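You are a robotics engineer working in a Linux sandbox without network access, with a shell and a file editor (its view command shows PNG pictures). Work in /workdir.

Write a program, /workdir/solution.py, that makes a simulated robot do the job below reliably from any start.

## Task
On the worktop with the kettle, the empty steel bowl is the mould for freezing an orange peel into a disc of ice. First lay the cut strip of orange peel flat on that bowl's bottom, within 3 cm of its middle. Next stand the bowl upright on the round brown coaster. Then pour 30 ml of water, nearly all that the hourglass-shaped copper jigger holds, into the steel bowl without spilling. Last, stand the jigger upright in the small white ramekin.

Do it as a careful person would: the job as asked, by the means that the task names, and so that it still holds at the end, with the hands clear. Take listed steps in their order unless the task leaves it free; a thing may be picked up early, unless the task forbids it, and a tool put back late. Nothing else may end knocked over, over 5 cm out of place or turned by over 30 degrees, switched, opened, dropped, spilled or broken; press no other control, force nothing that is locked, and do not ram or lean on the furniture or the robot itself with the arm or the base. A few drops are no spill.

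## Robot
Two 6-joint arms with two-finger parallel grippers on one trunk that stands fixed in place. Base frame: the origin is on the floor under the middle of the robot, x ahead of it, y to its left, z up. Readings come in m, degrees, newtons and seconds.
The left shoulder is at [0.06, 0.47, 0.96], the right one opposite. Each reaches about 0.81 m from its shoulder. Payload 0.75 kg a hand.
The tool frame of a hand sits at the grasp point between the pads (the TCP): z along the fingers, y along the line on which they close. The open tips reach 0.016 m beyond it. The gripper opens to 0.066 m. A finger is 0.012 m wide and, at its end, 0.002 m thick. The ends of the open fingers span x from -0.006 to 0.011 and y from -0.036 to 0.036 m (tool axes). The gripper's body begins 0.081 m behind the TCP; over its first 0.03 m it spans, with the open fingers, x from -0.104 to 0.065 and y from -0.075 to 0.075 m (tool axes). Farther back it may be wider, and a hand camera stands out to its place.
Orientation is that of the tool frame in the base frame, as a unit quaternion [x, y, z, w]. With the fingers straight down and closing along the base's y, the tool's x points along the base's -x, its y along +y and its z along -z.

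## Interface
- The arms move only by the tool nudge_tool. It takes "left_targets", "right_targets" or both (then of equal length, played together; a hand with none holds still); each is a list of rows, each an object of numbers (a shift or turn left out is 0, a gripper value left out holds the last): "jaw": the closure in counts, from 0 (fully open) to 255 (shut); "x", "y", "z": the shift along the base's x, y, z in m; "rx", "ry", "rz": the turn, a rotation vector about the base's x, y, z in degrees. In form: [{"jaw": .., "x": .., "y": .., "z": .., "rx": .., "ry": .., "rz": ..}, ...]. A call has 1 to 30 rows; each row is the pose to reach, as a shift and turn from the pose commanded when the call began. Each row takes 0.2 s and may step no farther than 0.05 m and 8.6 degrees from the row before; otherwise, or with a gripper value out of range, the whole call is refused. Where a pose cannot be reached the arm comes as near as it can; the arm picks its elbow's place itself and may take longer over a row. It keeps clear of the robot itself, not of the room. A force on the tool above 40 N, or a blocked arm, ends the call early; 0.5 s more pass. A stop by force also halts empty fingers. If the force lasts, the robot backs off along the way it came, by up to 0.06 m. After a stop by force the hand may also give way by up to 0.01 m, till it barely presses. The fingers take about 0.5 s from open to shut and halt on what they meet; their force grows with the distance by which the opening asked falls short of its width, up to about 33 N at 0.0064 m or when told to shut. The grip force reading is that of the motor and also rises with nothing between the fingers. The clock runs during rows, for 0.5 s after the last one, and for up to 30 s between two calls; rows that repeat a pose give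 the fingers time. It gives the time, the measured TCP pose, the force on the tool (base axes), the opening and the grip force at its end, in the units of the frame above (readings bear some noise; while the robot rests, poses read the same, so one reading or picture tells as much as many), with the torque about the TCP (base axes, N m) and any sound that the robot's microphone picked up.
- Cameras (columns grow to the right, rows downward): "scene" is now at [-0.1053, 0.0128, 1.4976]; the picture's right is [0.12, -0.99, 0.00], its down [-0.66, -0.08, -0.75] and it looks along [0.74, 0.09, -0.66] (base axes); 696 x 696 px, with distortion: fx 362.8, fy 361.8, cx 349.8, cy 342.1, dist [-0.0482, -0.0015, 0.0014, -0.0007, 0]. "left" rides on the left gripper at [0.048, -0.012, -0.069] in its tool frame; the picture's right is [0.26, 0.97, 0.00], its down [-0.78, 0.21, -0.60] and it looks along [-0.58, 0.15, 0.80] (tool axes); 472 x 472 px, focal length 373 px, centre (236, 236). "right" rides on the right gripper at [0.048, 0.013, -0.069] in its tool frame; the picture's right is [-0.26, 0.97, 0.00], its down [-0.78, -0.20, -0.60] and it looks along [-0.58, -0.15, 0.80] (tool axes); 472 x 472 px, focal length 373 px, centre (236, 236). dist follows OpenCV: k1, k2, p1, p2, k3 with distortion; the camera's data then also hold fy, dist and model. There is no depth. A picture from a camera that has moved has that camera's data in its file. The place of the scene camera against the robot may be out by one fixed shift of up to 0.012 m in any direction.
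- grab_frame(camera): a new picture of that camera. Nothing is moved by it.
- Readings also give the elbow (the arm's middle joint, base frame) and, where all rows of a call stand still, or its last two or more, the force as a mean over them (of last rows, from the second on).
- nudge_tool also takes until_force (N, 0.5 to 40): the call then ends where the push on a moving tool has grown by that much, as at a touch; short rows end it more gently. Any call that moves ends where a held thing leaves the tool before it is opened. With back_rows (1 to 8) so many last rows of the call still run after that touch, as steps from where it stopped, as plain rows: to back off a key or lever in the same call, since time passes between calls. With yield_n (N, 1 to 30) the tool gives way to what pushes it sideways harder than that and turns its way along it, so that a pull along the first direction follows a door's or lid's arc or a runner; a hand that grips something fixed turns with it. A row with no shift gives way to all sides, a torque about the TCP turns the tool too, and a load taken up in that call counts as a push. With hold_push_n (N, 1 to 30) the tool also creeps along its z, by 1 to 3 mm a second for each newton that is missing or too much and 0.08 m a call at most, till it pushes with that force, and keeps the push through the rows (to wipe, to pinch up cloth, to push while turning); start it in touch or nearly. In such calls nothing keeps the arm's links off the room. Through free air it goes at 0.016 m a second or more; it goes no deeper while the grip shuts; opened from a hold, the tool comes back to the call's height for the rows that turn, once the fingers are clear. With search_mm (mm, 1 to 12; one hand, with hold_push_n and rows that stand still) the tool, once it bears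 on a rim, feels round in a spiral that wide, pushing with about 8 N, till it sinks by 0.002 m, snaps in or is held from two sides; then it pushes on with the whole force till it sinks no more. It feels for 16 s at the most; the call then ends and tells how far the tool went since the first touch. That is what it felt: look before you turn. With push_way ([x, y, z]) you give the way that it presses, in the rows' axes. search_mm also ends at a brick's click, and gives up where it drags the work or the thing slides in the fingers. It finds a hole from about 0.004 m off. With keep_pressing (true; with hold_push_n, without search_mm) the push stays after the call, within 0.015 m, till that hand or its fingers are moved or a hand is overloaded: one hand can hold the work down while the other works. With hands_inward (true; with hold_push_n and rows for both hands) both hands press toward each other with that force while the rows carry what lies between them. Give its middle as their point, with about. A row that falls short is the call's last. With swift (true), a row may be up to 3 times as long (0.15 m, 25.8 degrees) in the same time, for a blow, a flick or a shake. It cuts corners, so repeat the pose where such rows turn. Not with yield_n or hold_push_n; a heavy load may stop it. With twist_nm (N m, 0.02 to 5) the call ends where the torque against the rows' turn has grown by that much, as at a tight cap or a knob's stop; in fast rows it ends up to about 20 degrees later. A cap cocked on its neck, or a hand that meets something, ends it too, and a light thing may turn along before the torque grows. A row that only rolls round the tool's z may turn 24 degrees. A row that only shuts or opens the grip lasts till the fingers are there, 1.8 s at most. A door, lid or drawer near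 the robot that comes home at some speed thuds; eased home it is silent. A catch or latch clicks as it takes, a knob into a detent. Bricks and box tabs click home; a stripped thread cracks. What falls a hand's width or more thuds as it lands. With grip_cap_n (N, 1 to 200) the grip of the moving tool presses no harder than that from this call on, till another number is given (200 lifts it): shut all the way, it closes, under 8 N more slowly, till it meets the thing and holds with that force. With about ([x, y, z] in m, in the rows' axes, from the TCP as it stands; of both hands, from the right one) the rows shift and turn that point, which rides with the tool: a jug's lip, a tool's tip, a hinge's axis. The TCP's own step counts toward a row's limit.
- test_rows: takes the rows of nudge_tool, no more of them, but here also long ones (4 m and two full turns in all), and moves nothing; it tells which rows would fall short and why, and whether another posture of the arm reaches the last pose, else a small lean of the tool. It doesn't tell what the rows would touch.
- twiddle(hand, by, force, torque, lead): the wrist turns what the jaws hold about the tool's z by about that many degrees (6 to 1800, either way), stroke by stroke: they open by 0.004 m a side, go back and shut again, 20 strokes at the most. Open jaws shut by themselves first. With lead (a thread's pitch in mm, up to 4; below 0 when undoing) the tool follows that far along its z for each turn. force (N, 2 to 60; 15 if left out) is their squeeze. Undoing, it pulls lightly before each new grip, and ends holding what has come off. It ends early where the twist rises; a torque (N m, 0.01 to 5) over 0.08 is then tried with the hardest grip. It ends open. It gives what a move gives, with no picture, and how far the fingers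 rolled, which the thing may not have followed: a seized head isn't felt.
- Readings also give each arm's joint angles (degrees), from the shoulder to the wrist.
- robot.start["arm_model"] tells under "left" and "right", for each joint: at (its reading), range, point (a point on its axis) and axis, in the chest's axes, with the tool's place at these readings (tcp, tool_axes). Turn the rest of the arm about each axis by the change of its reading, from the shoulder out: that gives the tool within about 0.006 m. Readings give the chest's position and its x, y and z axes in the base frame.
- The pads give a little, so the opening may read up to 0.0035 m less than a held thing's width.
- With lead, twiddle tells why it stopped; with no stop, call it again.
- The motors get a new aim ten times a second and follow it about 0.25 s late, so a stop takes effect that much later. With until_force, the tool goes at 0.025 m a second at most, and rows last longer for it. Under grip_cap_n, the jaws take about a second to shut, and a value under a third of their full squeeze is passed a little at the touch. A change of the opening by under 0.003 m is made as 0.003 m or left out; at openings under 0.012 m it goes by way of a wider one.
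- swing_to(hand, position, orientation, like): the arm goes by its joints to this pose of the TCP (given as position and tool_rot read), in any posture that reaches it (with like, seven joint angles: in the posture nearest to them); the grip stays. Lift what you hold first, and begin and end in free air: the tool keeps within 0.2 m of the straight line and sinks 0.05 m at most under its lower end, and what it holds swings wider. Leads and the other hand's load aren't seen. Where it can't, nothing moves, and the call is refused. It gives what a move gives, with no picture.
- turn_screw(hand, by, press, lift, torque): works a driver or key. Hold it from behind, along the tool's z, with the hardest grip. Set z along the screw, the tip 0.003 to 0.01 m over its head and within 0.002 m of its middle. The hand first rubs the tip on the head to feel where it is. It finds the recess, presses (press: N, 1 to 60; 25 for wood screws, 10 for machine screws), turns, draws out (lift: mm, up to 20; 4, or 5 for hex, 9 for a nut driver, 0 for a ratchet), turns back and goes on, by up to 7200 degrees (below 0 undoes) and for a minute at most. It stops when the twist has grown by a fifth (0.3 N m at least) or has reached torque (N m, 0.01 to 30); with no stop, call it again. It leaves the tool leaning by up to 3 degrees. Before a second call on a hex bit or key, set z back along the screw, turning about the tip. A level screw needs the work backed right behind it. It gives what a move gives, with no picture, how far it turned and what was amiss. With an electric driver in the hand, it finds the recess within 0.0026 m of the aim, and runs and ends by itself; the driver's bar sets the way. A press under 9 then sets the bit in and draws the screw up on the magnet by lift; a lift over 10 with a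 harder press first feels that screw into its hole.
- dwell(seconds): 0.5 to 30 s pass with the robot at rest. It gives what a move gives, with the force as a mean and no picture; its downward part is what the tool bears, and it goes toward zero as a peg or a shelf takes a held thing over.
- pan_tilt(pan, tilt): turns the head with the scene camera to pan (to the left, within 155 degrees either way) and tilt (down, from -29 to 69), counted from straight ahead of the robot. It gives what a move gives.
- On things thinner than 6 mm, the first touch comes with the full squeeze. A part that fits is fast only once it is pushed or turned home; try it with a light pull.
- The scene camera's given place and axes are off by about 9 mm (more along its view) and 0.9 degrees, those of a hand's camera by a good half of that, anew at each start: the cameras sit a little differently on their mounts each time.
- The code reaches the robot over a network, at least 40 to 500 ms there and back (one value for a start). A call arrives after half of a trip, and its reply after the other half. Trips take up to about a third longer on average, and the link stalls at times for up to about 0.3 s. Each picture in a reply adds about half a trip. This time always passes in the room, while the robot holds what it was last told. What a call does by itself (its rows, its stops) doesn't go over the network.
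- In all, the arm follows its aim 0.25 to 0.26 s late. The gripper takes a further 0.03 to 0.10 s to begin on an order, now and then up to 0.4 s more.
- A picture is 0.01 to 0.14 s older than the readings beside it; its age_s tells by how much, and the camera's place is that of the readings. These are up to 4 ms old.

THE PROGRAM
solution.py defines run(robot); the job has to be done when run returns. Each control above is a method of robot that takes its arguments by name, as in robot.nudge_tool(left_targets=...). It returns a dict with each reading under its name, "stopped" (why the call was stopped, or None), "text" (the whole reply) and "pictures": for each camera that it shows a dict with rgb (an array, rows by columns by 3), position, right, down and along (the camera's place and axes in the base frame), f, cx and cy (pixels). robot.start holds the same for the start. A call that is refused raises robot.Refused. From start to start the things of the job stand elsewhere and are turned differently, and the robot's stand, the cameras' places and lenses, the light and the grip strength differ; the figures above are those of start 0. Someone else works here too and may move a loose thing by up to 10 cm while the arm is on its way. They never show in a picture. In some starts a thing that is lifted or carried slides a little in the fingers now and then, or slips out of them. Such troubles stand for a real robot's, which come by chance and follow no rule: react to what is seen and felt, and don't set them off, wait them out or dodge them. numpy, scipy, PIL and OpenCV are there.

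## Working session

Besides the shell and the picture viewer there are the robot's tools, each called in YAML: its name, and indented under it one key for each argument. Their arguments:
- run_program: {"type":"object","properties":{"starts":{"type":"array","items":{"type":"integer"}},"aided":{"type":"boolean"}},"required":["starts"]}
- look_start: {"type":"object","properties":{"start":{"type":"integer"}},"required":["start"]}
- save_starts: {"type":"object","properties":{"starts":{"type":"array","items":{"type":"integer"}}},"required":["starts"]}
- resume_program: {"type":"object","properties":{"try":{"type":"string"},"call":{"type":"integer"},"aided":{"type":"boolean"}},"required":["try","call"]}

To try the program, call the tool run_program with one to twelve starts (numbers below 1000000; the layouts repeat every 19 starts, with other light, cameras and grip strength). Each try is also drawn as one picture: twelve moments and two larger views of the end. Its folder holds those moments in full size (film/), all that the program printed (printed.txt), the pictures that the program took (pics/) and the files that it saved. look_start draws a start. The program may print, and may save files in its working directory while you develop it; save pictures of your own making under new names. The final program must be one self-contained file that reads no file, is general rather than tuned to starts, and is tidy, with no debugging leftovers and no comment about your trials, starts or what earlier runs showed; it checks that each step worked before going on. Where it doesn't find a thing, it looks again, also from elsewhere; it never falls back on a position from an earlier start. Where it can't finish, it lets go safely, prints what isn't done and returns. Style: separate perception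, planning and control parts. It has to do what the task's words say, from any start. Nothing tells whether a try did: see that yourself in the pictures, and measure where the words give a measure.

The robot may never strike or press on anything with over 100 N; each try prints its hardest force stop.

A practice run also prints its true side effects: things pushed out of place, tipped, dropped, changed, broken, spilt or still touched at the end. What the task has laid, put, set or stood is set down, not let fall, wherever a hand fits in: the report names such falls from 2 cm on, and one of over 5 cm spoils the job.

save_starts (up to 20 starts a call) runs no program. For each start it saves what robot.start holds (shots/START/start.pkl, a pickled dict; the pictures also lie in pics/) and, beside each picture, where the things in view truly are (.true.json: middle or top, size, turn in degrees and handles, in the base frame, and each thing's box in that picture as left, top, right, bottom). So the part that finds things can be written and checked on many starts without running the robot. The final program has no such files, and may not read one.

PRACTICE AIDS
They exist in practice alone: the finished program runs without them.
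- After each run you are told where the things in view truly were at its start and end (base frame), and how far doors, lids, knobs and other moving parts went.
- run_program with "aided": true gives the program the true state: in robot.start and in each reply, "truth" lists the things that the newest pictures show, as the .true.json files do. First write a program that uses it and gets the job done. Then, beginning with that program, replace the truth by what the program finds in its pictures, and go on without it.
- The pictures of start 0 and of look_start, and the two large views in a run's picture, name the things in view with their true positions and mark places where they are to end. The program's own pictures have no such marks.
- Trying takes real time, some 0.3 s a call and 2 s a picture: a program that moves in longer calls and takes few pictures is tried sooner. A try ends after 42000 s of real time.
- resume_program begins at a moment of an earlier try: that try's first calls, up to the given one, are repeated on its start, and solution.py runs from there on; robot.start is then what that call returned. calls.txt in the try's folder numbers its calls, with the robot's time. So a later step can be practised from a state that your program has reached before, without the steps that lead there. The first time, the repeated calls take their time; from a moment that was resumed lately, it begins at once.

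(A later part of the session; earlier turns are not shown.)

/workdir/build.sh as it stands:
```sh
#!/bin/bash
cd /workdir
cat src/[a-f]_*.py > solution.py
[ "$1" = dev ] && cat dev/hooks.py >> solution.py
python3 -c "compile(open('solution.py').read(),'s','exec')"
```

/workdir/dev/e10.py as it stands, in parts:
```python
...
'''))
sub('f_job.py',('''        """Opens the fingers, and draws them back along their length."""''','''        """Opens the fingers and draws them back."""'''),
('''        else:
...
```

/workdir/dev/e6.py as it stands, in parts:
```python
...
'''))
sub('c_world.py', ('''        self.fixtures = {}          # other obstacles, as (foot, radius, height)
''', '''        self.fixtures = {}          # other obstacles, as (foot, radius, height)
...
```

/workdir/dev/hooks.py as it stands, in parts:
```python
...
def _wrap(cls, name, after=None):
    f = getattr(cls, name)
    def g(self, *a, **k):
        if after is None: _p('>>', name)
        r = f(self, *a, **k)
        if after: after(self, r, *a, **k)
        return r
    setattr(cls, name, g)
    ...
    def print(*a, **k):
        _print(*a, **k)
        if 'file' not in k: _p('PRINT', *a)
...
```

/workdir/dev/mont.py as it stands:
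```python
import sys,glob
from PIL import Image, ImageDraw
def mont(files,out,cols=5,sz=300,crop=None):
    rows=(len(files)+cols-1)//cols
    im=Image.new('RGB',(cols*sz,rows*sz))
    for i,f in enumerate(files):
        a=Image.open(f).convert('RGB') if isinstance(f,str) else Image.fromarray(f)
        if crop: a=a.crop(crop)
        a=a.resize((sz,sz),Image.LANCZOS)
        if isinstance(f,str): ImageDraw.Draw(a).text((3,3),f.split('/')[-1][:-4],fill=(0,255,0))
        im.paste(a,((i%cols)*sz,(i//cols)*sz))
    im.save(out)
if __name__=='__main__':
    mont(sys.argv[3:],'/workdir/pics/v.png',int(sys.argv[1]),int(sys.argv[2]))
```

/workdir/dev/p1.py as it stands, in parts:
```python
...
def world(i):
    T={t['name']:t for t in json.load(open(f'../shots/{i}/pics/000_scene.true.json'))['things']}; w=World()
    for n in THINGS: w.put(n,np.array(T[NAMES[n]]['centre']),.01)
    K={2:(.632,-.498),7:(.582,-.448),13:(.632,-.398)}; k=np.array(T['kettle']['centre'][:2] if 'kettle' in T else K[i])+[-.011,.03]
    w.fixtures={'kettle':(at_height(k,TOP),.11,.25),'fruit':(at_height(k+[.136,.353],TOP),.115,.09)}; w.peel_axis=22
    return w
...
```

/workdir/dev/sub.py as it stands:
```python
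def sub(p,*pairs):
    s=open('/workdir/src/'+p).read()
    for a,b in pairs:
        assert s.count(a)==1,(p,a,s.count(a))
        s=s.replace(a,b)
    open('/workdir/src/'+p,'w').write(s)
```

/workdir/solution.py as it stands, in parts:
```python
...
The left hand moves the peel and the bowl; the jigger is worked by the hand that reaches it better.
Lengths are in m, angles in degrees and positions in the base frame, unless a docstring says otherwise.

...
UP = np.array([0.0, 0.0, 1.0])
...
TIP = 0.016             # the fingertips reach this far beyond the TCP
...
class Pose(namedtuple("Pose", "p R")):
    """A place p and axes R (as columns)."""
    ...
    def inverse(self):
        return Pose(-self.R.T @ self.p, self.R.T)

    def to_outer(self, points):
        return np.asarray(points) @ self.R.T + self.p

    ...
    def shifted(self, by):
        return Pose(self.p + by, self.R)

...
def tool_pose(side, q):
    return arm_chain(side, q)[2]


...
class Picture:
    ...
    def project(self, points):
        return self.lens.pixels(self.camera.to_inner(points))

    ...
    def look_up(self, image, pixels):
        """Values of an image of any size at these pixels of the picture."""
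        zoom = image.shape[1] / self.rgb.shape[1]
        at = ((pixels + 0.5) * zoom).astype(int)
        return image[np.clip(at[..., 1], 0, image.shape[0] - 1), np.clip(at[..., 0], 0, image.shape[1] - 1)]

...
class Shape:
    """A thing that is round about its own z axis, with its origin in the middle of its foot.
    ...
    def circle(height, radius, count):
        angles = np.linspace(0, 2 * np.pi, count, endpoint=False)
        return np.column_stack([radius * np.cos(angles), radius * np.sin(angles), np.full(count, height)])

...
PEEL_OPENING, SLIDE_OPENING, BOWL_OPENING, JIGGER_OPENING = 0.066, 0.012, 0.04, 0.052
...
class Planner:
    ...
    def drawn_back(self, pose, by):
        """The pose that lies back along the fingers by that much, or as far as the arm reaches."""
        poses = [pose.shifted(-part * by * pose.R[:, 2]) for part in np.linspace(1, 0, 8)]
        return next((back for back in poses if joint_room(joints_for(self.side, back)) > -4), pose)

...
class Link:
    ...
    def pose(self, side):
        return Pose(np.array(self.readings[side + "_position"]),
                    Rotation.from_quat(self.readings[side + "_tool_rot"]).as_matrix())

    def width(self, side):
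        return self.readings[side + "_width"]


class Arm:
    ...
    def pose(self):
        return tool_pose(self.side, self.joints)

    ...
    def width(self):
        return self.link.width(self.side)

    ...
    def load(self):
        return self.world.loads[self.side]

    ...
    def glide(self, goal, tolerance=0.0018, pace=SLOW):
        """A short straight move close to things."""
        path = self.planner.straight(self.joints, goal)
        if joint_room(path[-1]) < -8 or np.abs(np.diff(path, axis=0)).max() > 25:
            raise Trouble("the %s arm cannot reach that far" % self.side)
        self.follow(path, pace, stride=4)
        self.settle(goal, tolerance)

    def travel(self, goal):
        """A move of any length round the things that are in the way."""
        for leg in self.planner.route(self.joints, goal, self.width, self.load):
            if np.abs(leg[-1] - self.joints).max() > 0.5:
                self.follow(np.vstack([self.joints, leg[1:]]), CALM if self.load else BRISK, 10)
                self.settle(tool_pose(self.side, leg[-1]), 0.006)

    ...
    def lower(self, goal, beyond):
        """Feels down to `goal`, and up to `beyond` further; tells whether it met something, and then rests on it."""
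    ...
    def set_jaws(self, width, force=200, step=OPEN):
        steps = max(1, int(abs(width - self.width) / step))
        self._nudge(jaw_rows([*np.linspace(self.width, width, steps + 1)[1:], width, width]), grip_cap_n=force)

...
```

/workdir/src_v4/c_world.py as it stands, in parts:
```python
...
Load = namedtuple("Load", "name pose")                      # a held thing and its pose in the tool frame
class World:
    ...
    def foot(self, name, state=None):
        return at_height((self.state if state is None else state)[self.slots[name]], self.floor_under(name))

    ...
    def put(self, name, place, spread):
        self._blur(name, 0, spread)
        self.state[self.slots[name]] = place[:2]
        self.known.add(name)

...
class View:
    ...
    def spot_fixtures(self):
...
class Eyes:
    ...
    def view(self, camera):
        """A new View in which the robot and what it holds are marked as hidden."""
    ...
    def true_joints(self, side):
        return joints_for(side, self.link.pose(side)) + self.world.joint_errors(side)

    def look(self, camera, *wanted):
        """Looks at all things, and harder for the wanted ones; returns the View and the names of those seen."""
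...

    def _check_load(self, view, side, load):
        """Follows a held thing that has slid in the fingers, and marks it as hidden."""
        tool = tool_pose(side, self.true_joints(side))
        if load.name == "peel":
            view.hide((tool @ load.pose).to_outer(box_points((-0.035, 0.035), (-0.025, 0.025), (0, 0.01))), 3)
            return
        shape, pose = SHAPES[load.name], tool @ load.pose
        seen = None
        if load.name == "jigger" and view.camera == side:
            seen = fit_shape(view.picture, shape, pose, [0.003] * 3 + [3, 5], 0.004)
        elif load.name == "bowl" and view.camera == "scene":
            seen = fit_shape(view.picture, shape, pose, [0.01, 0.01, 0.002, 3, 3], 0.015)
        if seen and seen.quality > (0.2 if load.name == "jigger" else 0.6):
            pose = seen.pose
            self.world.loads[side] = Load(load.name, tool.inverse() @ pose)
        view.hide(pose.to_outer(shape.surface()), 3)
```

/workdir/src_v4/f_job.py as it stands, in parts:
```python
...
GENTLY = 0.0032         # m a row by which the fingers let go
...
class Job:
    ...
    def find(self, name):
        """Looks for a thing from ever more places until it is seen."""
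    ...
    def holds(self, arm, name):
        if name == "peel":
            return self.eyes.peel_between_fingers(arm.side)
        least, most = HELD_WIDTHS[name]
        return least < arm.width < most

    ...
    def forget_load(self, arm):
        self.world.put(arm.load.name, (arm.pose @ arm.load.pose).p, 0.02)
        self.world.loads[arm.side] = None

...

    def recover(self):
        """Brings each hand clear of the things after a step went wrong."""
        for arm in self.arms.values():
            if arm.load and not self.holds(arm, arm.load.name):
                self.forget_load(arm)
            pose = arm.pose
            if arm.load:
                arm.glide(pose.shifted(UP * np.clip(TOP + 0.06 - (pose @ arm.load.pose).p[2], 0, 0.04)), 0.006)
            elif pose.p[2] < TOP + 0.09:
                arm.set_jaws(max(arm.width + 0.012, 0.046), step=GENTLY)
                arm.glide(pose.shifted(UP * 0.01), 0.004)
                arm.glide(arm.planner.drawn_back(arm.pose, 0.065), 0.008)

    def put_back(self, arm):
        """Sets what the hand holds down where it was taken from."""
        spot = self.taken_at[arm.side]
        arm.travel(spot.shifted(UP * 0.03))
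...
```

View /workdir/pics/v.png

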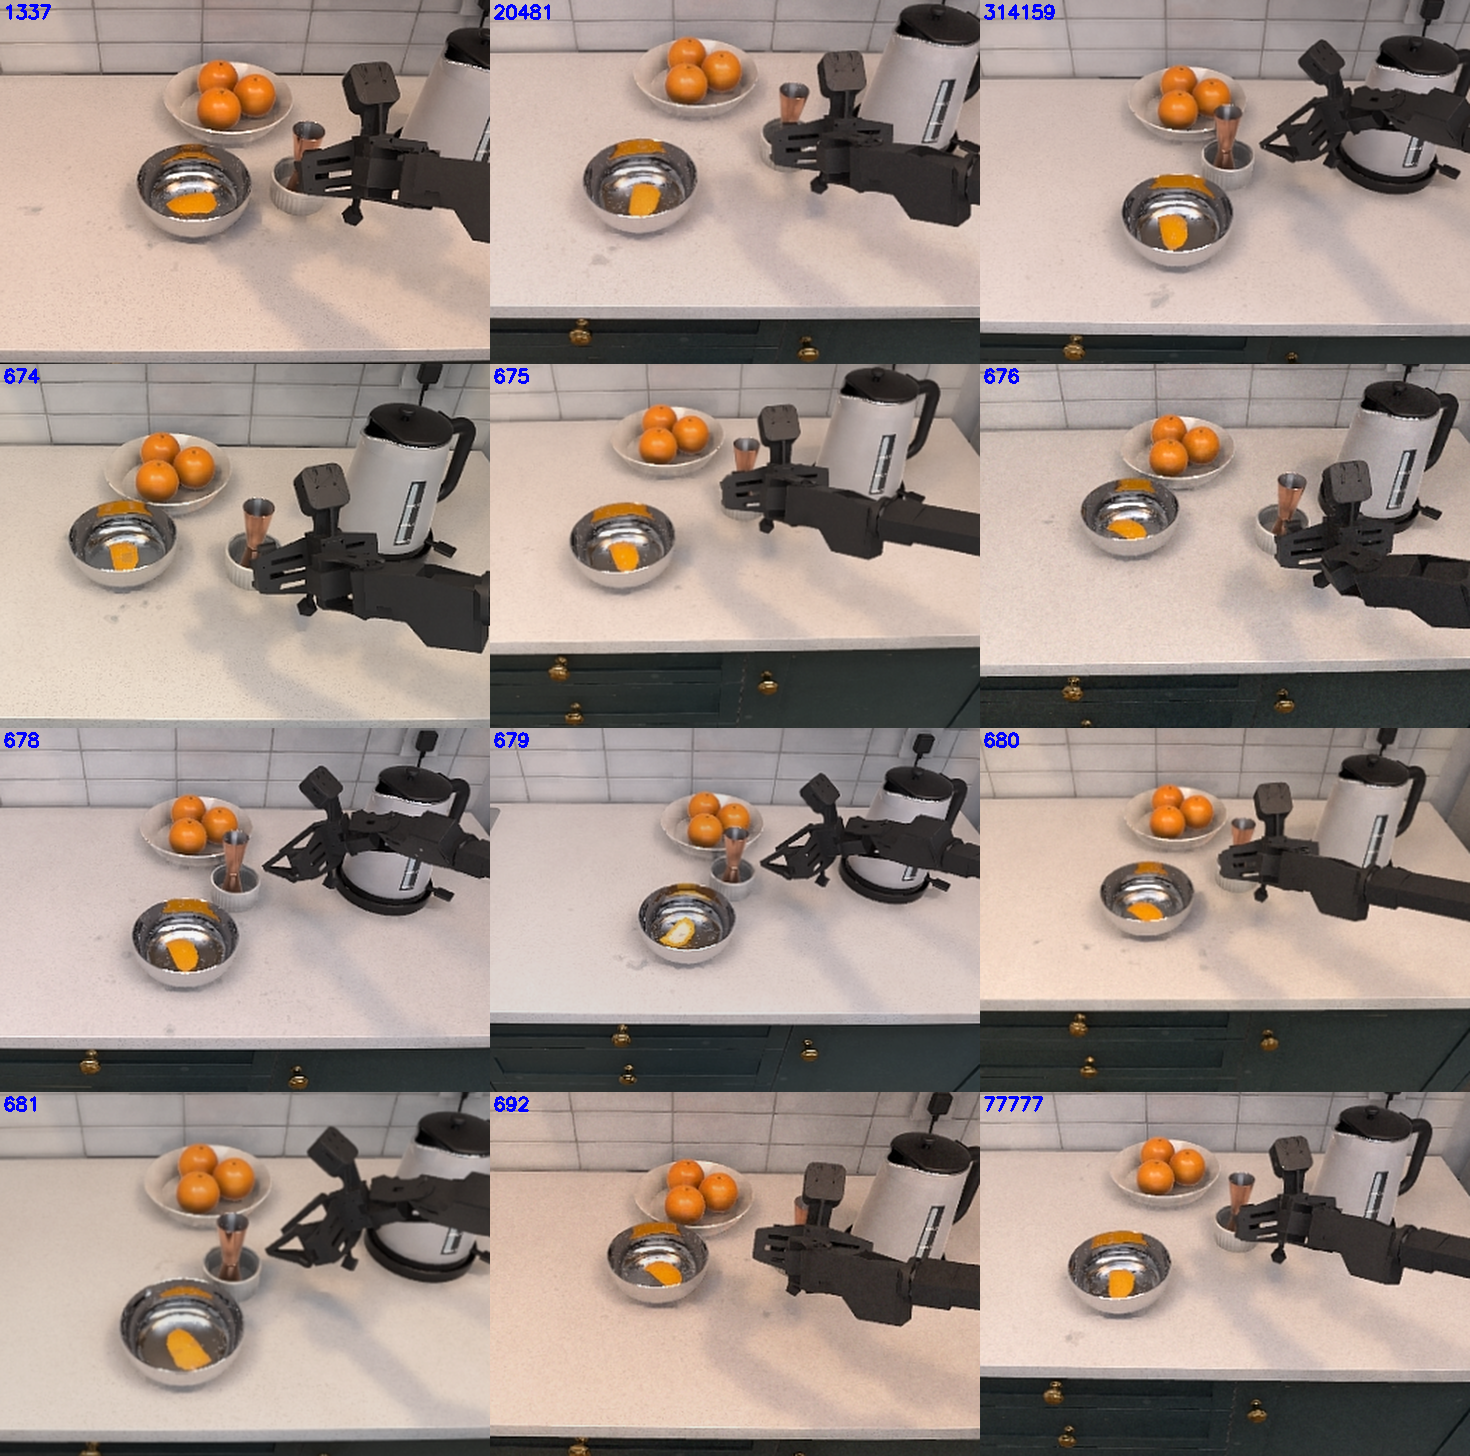

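```bash
cd /workdir/dev && python3 - <<'E'
import glob,cv2,numpy as np
t=[]
for s,a,b in (('679',16,31),('77777',10,20)):
    for p in sorted(glob.glob(f'/workdir/runs/052_start{s}/pics/*.png'))[a:b]:
        im=cv2.imread(p); n=p.split('/')[-1][:-4]
        if 'scene' in n: im=im[160:480,130:450]
        im=cv2.resize(im,(300,300),interpolation=cv2.INTER_AREA); im=np.clip(im*(205/np.percentile(im,85)),0,255).astype(np.uint8)
        cv2.putText(im,s+' '+n,(3,18),0,0.6,(255,0,0),2); t.append(im)
cv2.imwrite('/workdir/pics/v.png',np.vstack([np.hstack(t[i:i+5]) for i in range(0,25,5)]))
E
```

```text
(no output)
```

View /workdir/pics/v.png

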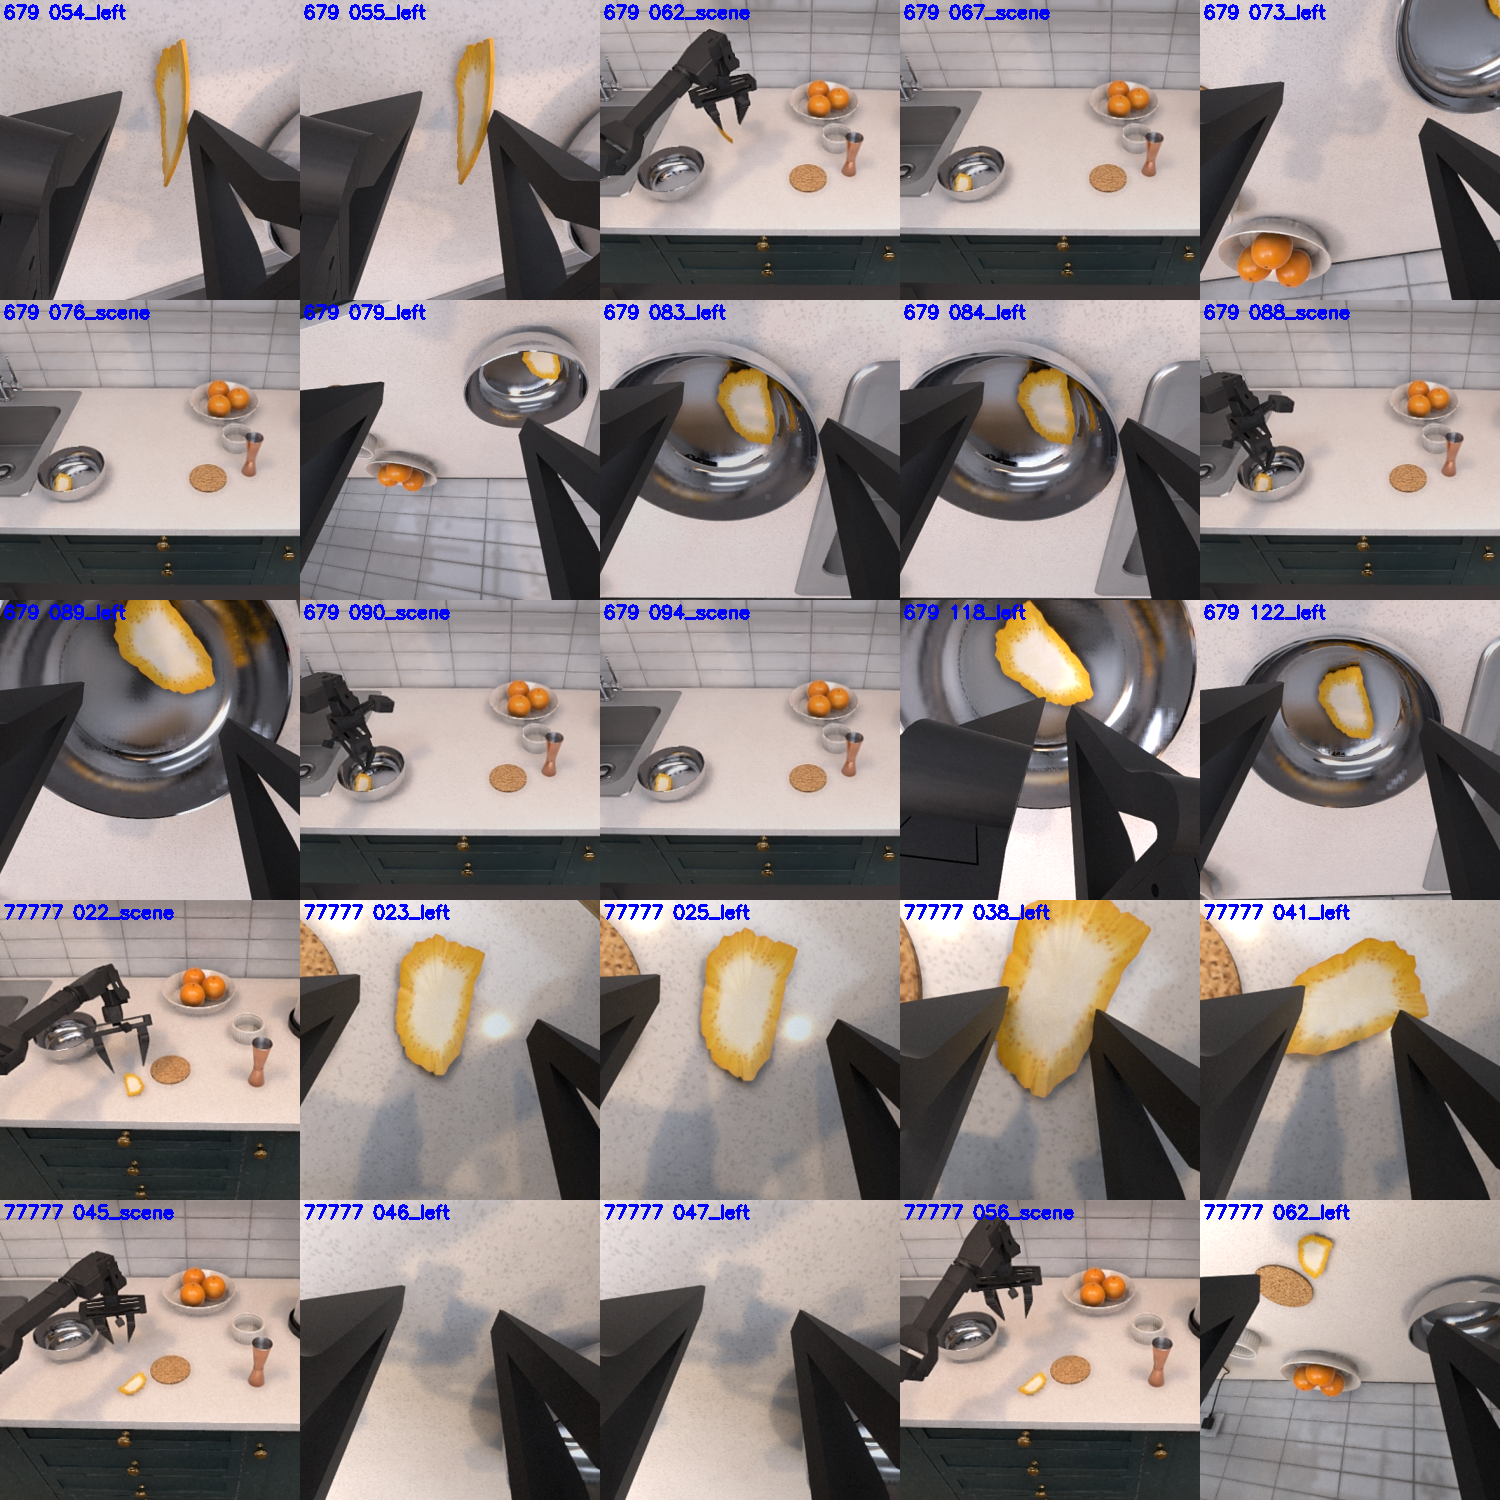

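```bash
cd /workdir && sed -n 36,66p runs/052_start679/calls.txt | tr '\n' ';'; echo; ls runs/052_start679/pics/*.png | head -22 | xargs -n1 basename | tr '\n' ' '; echo; cat dev/hooks.py | head -80; cd dev; python3 mont.py 3 472 $(ls ../runs/052_start679/pics/*.png | sed -n 13,18p)
```

```text
36 43.9 s nudge_tool;37 46.9 s nudge_tool;38 47.0 s grab_frame;39 49.0 s nudge_tool;40 49.8 s nudge_tool;41 49.9 s grab_frame;42 53.0 s nudge_tool;43 55.0 s nudge_tool;44 55.1 s grab_frame;45 55.5 s grab_frame;46 55.7 s grab_frame;47 57.5 s nudge_tool;48 58.5 s nudge_tool;49 60.0 s nudge_tool;50 61.4 s nudge_tool;51 62.6 s nudge_tool;52 62.6 s grab_frame;53 65.4 s nudge_tool;54 67.7 s nudge_tool;55 68.5 s nudge_tool;56 68.6 s grab_frame;57 70.4 s nudge_tool;58 72.2 s nudge_tool;59 74.0 s nudge_tool;60 74.8 s nudge_tool;61 74.9 s grab_frame;62 76.8 s nudge_tool;63 78.6 s nudge_tool;64 78.7 s grab_frame;65 80.2 s nudge_tool;66 82.8 s nudge_tool;
000_left.png 000_right.png 000_scene.png 002_scene.png 003_left.png 007_right.png 011_scene.png 012_scene.png 018_left.png 022_left.png 028_scene.png 029_left.png 032_left.png 045_left.png 049_left.png 053_scene.png 054_left.png 055_left.png 062_scene.png 067_scene.png 073_left.png 076_scene.png 


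# ---------------- development hooks ----------------
import pickle, copy, time as _time, traceback
_N = {'bowl': 'steel cube bowl', 'coaster': 'coaster', 'ramekin': 'ramekin', 'jigger': 'tall copper jigger', 'peel': 'orange peel'}
_S = dict(truth={}, calls=0, looks=[], moves=[], job=None)
_LOG = open('dev.txt', 'w')
def _p(*a):
    print('[%d %.0fs]' % (_S['calls'], _S['job'].link.readings['time']), *a, file=_LOG); _LOG.flush()
def _mm(v): return '(' + ' '.join('%.0f' % x for x in np.asarray(v) * 1000) + ')'
def _f1(v): return '(' + ' '.join('%.1f' % x for x in v) + ')'
_call = Link.call
def _call2(self, control, **kw):
    _S['calls'] += 1
    r = _call(self, control, **kw)
    for t in r.get('truth', []): _S['truth'][t['name']] = dict(t, at=_S['calls'])
    if r.get('stopped') or any('reach' in k or 'sound' in k or 'heard' in k for k in r): _p('!!!', r['text'][:300].replace('\n', ' | '))
    if control == 'grab_frame': _S['pic'] = r['pictures'][kw['camera']]
    if control == 'nudge_tool':
        a = _S['job'].arms['left' if 'left_targets' in kw else 'right']
        _S['moves'].append((_S['calls'], a.side, a.aim.copy(), a.lead.copy(), joints_for(a.side, self.pose(a.side)), r[a.side + '_ft_force'], r[a.side + '_width']))
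    return r
Link.call = _call2
_find = find_shape
def find_shape(picture, shape, feet, reach, lifts=(0.0,)):
    r = _find(picture, shape, feet, reach, lifts)
    _S.setdefault('finds', []).append('%s%s%s' % ([k for k in SHAPES if SHAPES[k] is shape][0][0], 'W' if reach > 0.06 else '', ':%.2f/%.2f/%.2f' % (r[1], r[0].quality, r[0].share) if r else ':-'))
    return r
_put = World.put
def _put2(self, name, place, spread):
    _p('   put', name, np.round(place, 3), 'was', self.foot(name).round(3) if name in self.known else None); _put(self, name, place, spread)
World.put = _put2
_look = Eyes.look
def _look2(self, camera, *wanted):
    _S['finds'] = []; w = self.world
    pre = dict(world=copy.deepcopy(w.__dict__), mounts=dict(self.mounts), checks=dict(self.finger_checks), readings={k: v for k, v in self.link.readings.items() if k not in ('pictures', 'text')})
    before = {s: tool_pose(s, self.true_joints(s)) for s in SHOULDERS}
    v, seen = _look(self, camera, *wanted)
    _S['looks'].append(dict(pre, call=_S['calls'], camera=camera, wanted=wanted, pic=_S['pic'], truth=dict(_S['truth'])))
    s = ' '.join(n[0] + _mm((w.foot(n) - _S['truth'][_N[n]]['centre'])[:2]) if _N[n] in _S['truth'] else n[0] for n in THINGS if n in seen)
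    if camera != 'scene':
        now = tool_pose(camera, self.true_joints(camera))
        s += ' | d' + _mm(now.p - before[camera].p) + _f1(rotvec(now.R @ before[camera].R.T)) + ' je' + _f1(w.joint_errors(camera))
    for side, load in w.loads.items():
        if load:
            P = tool_pose(side, self.true_joints(side)) @ load.pose; t = _S['truth'].get(_N[load.name])
            mid = P.to_outer(UP * (SHAPES[load.name].height / 2 if load.name != 'peel' else 0.004))
            s += ' | held tilt %.1f' % angle_between(P.R[:, 2], UP) + (' true %s err %s' % (t.get('tilt'), _mm(mid - t['centre'])) if t and t['at'] == _S['calls'] else '')
    _p('look', camera, wanted, s, '|', ' '.join(_S['finds']))
    return v, seen
Eyes.look = _look2
def _wrap(cls, name, after=None):
    f = getattr(cls, name)
    def g(self, *a, **k):
        if after is None: _p('>>', name)
        r = f(self, *a, **k)
        if after: after(self, r, *a, **k)
        return r
    setattr(cls, name, g)
for _n in ('survey', 'lay_peel', 'pick_peel', 'stand_bowl', 'pick_bowl', 'pour_water', 'pick_jigger', 'stand_jigger', 'recover', 'put_back', 'find', 'let_go'): _wrap(Job, _n)
_wrap(Arm, 'glide', lambda s, r, goal, *a, **k: _p('   glide', s.side, goal.p.round(3), 'err', _mm(s.pose.p - goal.p), '%.1f' % s.pose.apart(goal)[1]))
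_wrap(Arm, 'travel', lambda s, r, goal, *a, **k: _p('   travel', s.side, goal.p.round(3), 'err', _mm(s.pose.p - goal.p), 'q', s.joints.round()))
_wrap(Arm, 'lower', lambda s, r, goal, *a, **k: _p('   lower', r, 'err', _mm(s.pose.p - goal.p)))
_wrap(Arm, 'set_jaws', lambda s, r, *a, **k: _p('   jaws', a, s.width, s.link.readings[s.side + '_gripper_force']))
_wrap(Job, 'measure_water', lambda s, r, *a: (_p('WATER', r), print('water', r)))
_wh = water_height
def water_height(*a):
    r = _wh(*a); _p('   water height', r); return r
_print = print
def run(robot):
    job = _S['job'] = Job(robot)
    global print
    def print(*a, **k):
        _print(*a, **k)
        if 'file' not in k: _p('PRINT', *a)
    try: job.run()
    except Exception: _print(traceback.format_exc()[-1500:])
    _print('calls', _S['calls'], 'time', job.link.readings['time'], 'water', job.water)
    pickle.dump(dict(looks=[{k: _plain(v) for k, v in l.items()} for l in _S['looks']], moves=_S['moves']), open('looks.pkl', 'wb'))
def _plain(v):
```

View /workdir/pics/v.png

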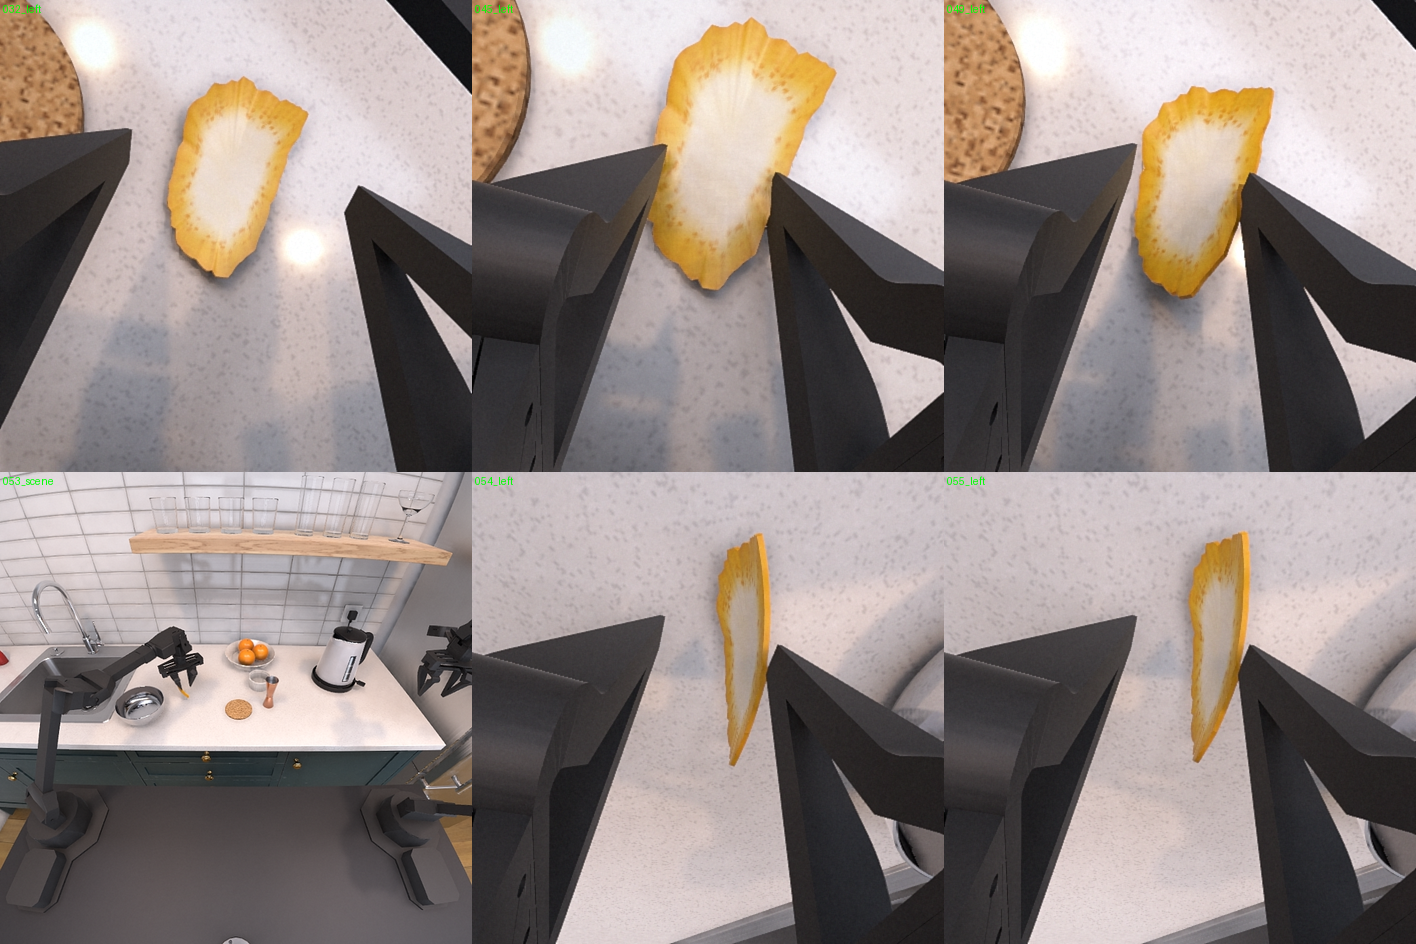

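```bash
cd /workdir/dev && python3 - <<'E'
from sub import sub
sub('c_world.py', ('''    def _check_load(self, view, side, load):''','''    def peel_at_fingertips(self, side):
        """Mask of the peel-coloured patches that touch a fingertip in a new picture of that hand."""
        picture = self.view(side).picture
        mask = np.maximum(picture.materials["peel"], picture.materials["fruit"]) > 0.5
        labels = cv2.connectedComponents(np.uint8(mask))[1]
        rings = np.vstack([Shape.circle(TIP, radius, 16) + [0, finger * self.link.width(side) / 2, 0]
                           for finger, radius in itertools.product((-1, 1), (0.003, 0.006, 0.009))])
        pixels = picture.project(tool_pose(side, self.true_joints(side)).to_outer(rings))
        return mask & np.isin(labels, picture.look_up(labels, pixels))

    def _check_load(self, view, side, load):'''))
sub('f_job.py', ('''    def recover(self):
        """Brings each hand clear of the things after a step went wrong."""
        for arm in self.arms.values():
            if arm.load and not self.holds(arm, arm.load.name):
                self.forget_load(arm)
''','''    def peel_clings(self, arm):
        """Whether the peel hangs on a finger: it then keeps its place in the picture as the hand moves."""
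        before = self.eyes.peel_at_fingertips(arm.side)
        if before.sum() < 500:
            return False
        arm.glide(arm.pose.shifted(0.018 * arm.pose.R[:, 1]), 0.008)
        after = self.eyes.peel_at_fingertips(arm.side)
        return (before & after).sum() > 0.6 * (before | after).sum()

    def wipe_off_peel(self, arm):
        """Leaves a peel that clings to a finger where it was taken from."""
        spot = self.taken_at[arm.side]
        for _ in range(4):
            if not self.peel_clings(arm):
                return
            arm.set_jaws(self.world.peel_width, step=GENTLY)
            arm.travel(spot.shifted(UP * 0.06))
            arm.glide(spot.shifted(UP * 0.012), 0.003)
            arm.lower(spot, 0.008)
            arm.set_jaws(PEEL_OPENING)
            self.world.put("peel", spot.p, 0.02)
            arm.glide(spot.shifted(UP * 0.07), 0.008)

    def recover(self):
        """Brings each hand clear of the things after a step went wrong."""
        for arm in self.arms.values():
            lost = arm.load.name if arm.load and not self.holds(arm, arm.load.name) else None
            if lost:
                self.forget_load(arm)
'''),
('''                arm.glide(arm.planner.drawn_back(arm.pose, 0.065), 0.008)

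    def put_back''','''                arm.glide(arm.planner.drawn_back(arm.pose, 0.065), 0.008)
            if lost == "peel":
                self.wipe_off_peel(arm)

    def put_back'''))
E
cat ../runs/052_start679/pics/045_left.json; echo
python3 - <<'E'
import json
d=json.load(open('/workdir/runs/052_start679/pics/045_left.json'))
open('/workdir/dev/x18.py','w').write('''
_D = %r
_wrap(Job, 'peel_clings', lambda s, r, *a: print('clings', r))
_masks = []
def _m(s, r, *a):
    print('mask', r.sum(), 'iou', _masks and round((r & _masks[-1]).sum() / max(1, (r | _masks[-1]).sum()), 2)); _masks.append(r)
_wrap(Eyes, 'peel_at_fingertips', _m)
_wrap(Arm, 'lower', lambda s, r, *a: s.link.picture('left'))
def _job(job):
    arm = job.arms['left']
    job.eyes.look('scene', 'bowl', 'coaster', 'jigger', 'ramekin'); job.eyes.view('scene').spot_fixtures()
    job.world.loads['left'] = Load('peel', Pose(UP * TIP, arm.pose.R.T)); job.eyes.view('left'); job.world.peel_width = 0.044
    cam = Pose(np.array(_D['position']), Rotation.from_matrix(np.column_stack([_D['right'], _D['down'], _D['along']])).as_matrix())
    job.taken_at['left'] = cam @ job.eyes.mounts['left'].inverse(); print('spot', job.taken_at['left'].p)
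    job.recover(); job.find('peel'); print('peel', job.world.foot('peel'))
Job.run = _job
''' % {k:d[k] for k in ('position','right','down','along')})
E
cd /workdir && ./build.sh dev && cat dev/x18.py >> solution.py && python3 -c "compile(open('solution.py').read(),'s','exec')"
```

```text
{"position": [0.4096, 0.0834, 1.0119], "right": [-0.6872, 0.7124, 0.1425], "down": [0.7148, 0.698, -0.0428], "along": [-0.13, 0.0725, -0.9889], "f": 373.3, "cx": 236.0, "cy": 236.0, "age_s": 0.021}
```

resume_program:
  try: "052_start679"
  call: 45

```text
start 679: the program ran to its end; ended at 71 s after 15 calls; force stops 0; side effects: peel is still touched; picture: runs/053_start679/film.png
truly, at the start (base frame, m): orange peel middle [0.38, 0.08, 0.914]; steel cube bowl middle [0.421, 0.246, 0.938], turned -16.0 degrees; coaster middle [0.436, -0.01, 0.913], turned 119.0 degrees; tall copper jigger middle [0.463, -0.122, 0.971], turned 109.0 degrees; ramekin middle [0.576, -0.095, 0.933], turned 98.0 degrees
truly, at the end (base frame, m): orange peel middle [0.329, 0.461, 0.951]; steel cube bowl middle [0.421, 0.334, 0.938], turned -16.0 degrees; coaster middle [0.436, -0.01, 0.913], turned 119.0 degrees; tall copper jigger middle [0.463, -0.122, 0.971], turned 109.0 degrees; ramekin middle [0.576, -0.095, 0.933], turned 98.0 degrees; kettle switch middle [0.549, -0.503, 0.948], turned to 0.0 degrees (shut 0.0, open 14.0); kettle lid middle [0.622, -0.421, 1.125], turned to -0.0 degrees (shut 0.0, open 82.0); kettle middle [0.632, -0.448, 1.024], turned -70.0 degrees; kettle base middle [0.621, -0.418, 0.921], turned -70.0 degrees; top sink run drawer middle [0.524, 0.105, 0.787], slid to 0.0 (shut 0.0, open 0.475)
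truly, parts that move: kettle lid turns from 0 (shut) to 82 (open) degrees: -0 at the start, -0 to -0 on the way, -0 at the end; kettle switch turns from 0 (shut) to 14 (open) degrees: 0 at the start, 0 to 0 on the way, 0 at the end; top sink run drawer slides from 0 (shut) to 475 (open) mm: 0 at the start, 0 to 0 on the way, 0 at the end; second sink run drawer slides from 0 (shut) to 475 (open) mm: 0 at the start, 0 to 0 on the way, 0 at the end; third sink run drawer slides from 0 (shut) to 475 (open) mm: 0 at the start, 0 to 0 on the way, 0 at the end
spot [0.39864953 0.08766338 0.92727701]
Traceback (most recent call last):
  File "solution.py", line 2177, in run
    try: job.run()
         ~~~~~~~^^
  File "solution.py", line 2200, in _job
    job.recover(); job.find('peel'); print('peel', job.world.foot('peel'))
                   ~~~~~~~~^^^^^^^^
  File "solution.py", line 2157, in g
    r = f(self, *a, **k)
  File "solution.py", line 1635, in find
    found = name in self.look_from(arm, spot, 0.3, 85, name)[1]
                    ~~~~~~~~~~~~~~^^^^^^^^^^^^^^^^^^^^^^^^^^
  File "solution.py", line 1618, in look_from
    plan = arm.planner.view_of(point, distance, pitch, self.eyes.mounts[arm.side], arm.joints)
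                                                       ~~~~~~~~~~~~~~~~^^^^^^^^^^
KeyError: 'right'

calls 15 time 71.4 water None
```

```bash
cd /workdir && cat runs/053_start679/dev.txt | cut -c1-160 | head -20; sed -i "s/    job.recover(); job.find/    job.eyes.view('right'); job.holds = lambda *a: False; job.recover(); job.find/" dev/x18.py && ./build.sh dev && cat dev/x18.py >> solution.py
```

```text
[1 56s]    put bowl [0.437 0.33  0.946] was None
[1 56s]    put coaster [ 0.455 -0.017  0.908] was None
[1 56s]    put jigger [ 0.499 -0.134  0.961] was None
[1 56s]    put ramekin [ 0.583 -0.099  0.961] was None
[1 56s] look scene ('bowl', 'coaster', 'jigger', 'ramekin') b c j r | bW:0.50/0.93/1.00 cW:0.66/0.99/1.00 jW:0.56/0.91/1.00 rW:0.33/0.75/0.70
[3 56s] PRINT spot [0.39864953 0.08766338 0.92727701]
[3 56s] >> recover
[5 60s]    glide left [0.499 0.186 0.986] err (-1 1 1) 0.2
[5 60s] >> find
[6 60s] look scene ('peel',) b c j r | held tilt 0.2 | j:0.57/0.91/1.00 c:0.66/0.99/1.00 b:0.49/0.93/1.00 r:0.31/0.72/0.72
[12 69s]    travel left [0.34  0.447 0.986] err (-3 0 1) q [ -5. -14. 120.   0.  73. -60.]
[13 70s]    travel right [ 0.28  -0.498  1.16 ] err (1 -1 -2) q [ -8. -23.  94.   0. 108.  -8.]
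[14 70s] look scene ('peel',) b c j r | held tilt 0.2 | j:0.56/0.90/1.00 c:0.66/0.99/1.00 b:0.50/0.91/1.00 r:0.30/0.71/0.72
[15 71s]    jaws (0.066,) 0.066 0.1
```

resume_program:
  try: "052_start679"
  call: 45

```text
start 679: the program ran to its end; ended at 98 s after 38 calls; force stops 0; side effects: none; picture: runs/054_start679/film.png
truly, at the start (base frame, m): orange peel middle [0.38, 0.08, 0.914]; steel cube bowl middle [0.421, 0.246, 0.938], turned -16.0 degrees; coaster middle [0.436, -0.01, 0.913], turned 119.0 degrees; tall copper jigger middle [0.463, -0.122, 0.971], turned 109.0 degrees; ramekin middle [0.576, -0.095, 0.933], turned 98.0 degrees
truly, at the end (base frame, m): orange peel middle [0.395, 0.169, 0.914]; steel cube bowl middle [0.421, 0.334, 0.938], turned -16.0 degrees; coaster middle [0.436, -0.01, 0.913], turned 119.0 degrees; tall copper jigger middle [0.463, -0.122, 0.971], turned 109.0 degrees; ramekin middle [0.576, -0.095, 0.933], turned 98.0 degrees; kettle switch middle [0.549, -0.503, 0.948], turned to 0.0 degrees (shut 0.0, open 14.0); kettle lid middle [0.622, -0.421, 1.125], turned to -0.0 degrees (shut 0.0, open 82.0); kettle middle [0.632, -0.448, 1.024], turned -70.0 degrees; kettle base middle [0.621, -0.418, 0.921], turned -70.0 degrees
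truly, parts that move: top sink run drawer slides from 0 (shut) to 475 (open) mm: 0 at the start, 0 to 0 on the way, 0 at the end; kettle switch turns from 0 (shut) to 14 (open) degrees: 0 at the start, 0 to 0 on the way, 0 at the end; second sink run drawer slides from 0 (shut) to 475 (open) mm: 0 at the start, 0 to 0 on the way, 0 at the end; kettle lid turns from 0 (shut) to 82 (open) degrees: -0 at the start, -0 to -0 on the way, -0 at the end; third sink run drawer slides from 0 (shut) to 475 (open) mm: 0 at the start, 0 to 0 on the way, 0 at the end
spot [0.39825726 0.08779898 0.92737373]
mask 5566 iou []
mask 6351 iou 0.68
clings True
mask 0 iou 0.0
clings False
peel [0.41139367 0.1393305  0.91      ]
calls 38 time 97.6 water None
```

```bash
cd /workdir && cut -c1-140 runs/054_start679/dev.txt | tail -32; cd dev; python3 mont.py 4 380 $(ls ../runs/054_start679/pics/*.png | grep -v right)
```

```text
[1 56s]    put bowl [0.437 0.33  0.946] was None
[1 56s]    put coaster [ 0.455 -0.017  0.908] was None
[1 56s]    put jigger [ 0.499 -0.134  0.961] was None
[1 56s]    put ramekin [ 0.584 -0.099  0.96 ] was None
[1 56s] look scene ('bowl', 'coaster', 'jigger', 'ramekin') b c j r | bW:0.51/0.93/1.00 cW:0.66/0.99/1.00 jW:0.56/0.91/1.00 rW:0.32/0.73/0.6
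[3 56s] PRINT spot [0.39825726 0.08779898 0.92737373]
[4 56s] >> recover
[4 56s]    put peel [0.499 0.186 0.963] was None
[5 61s]    jaws (0.046,) 0.0458 0.1
[6 62s]    glide left [0.499 0.186 0.989] err (-1 1 -2) 0.2
[9 66s]    glide left [0.497 0.188 1.052] err (1 -0 0) 0.4
[10 66s] PRINT mask 5566 iou []
[12 70s]    glide left [0.488 0.202 1.052] err (1 1 1) 0.3
[13 70s] PRINT mask 6351 iou 0.68
[13 70s] PRINT clings True
[14 71s]    jaws (0.044,) 0.0458 0.0
[16 75s]    travel left [0.398 0.088 0.987] err (-1 1 -1) q [-35.  41.  51. -38. 103. -71.]
[19 78s]    glide left [0.398 0.088 0.939] err (-1 1 -2) 0.4
[26 85s]    lower True err (1 1 1)
[28 86s]    jaws (0.066,) 0.066 0.1
[28 86s]    put peel [0.398 0.088 0.927] was [0.499 0.186 0.91 ]
[31 90s]    glide left [0.398 0.088 0.997] err (1 -0 0) 0.2
[32 90s] PRINT mask 0 iou 0.0
[32 90s] PRINT clings False
[32 90s] >> find
[33 90s] look scene ('peel',) b c j r | j:0.57/0.91/1.00 c:0.66/0.99/1.00 b:0.32/0.80/0.60 r:0.31/0.72/0.72
[36 97s]    travel left [0.28  0.498 1.16 ] err (1 1 1) q [  8. -24.  94.  -1. 107.   8.]
[37 98s]    travel right [ 0.28  -0.498  1.16 ] err (0 -1 -1) q [ -8. -24.  94.   0. 108.  -8.]
[38 98s] look scene ('peel',) p b c j r | j:0.56/0.90/1.00 c:0.66/0.99/1.00 b:0.53/0.93/1.00 r:0.30/0.71/0.72
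[38 98s] PRINT peel [0.41139367 0.1393305  0.91      ]
```

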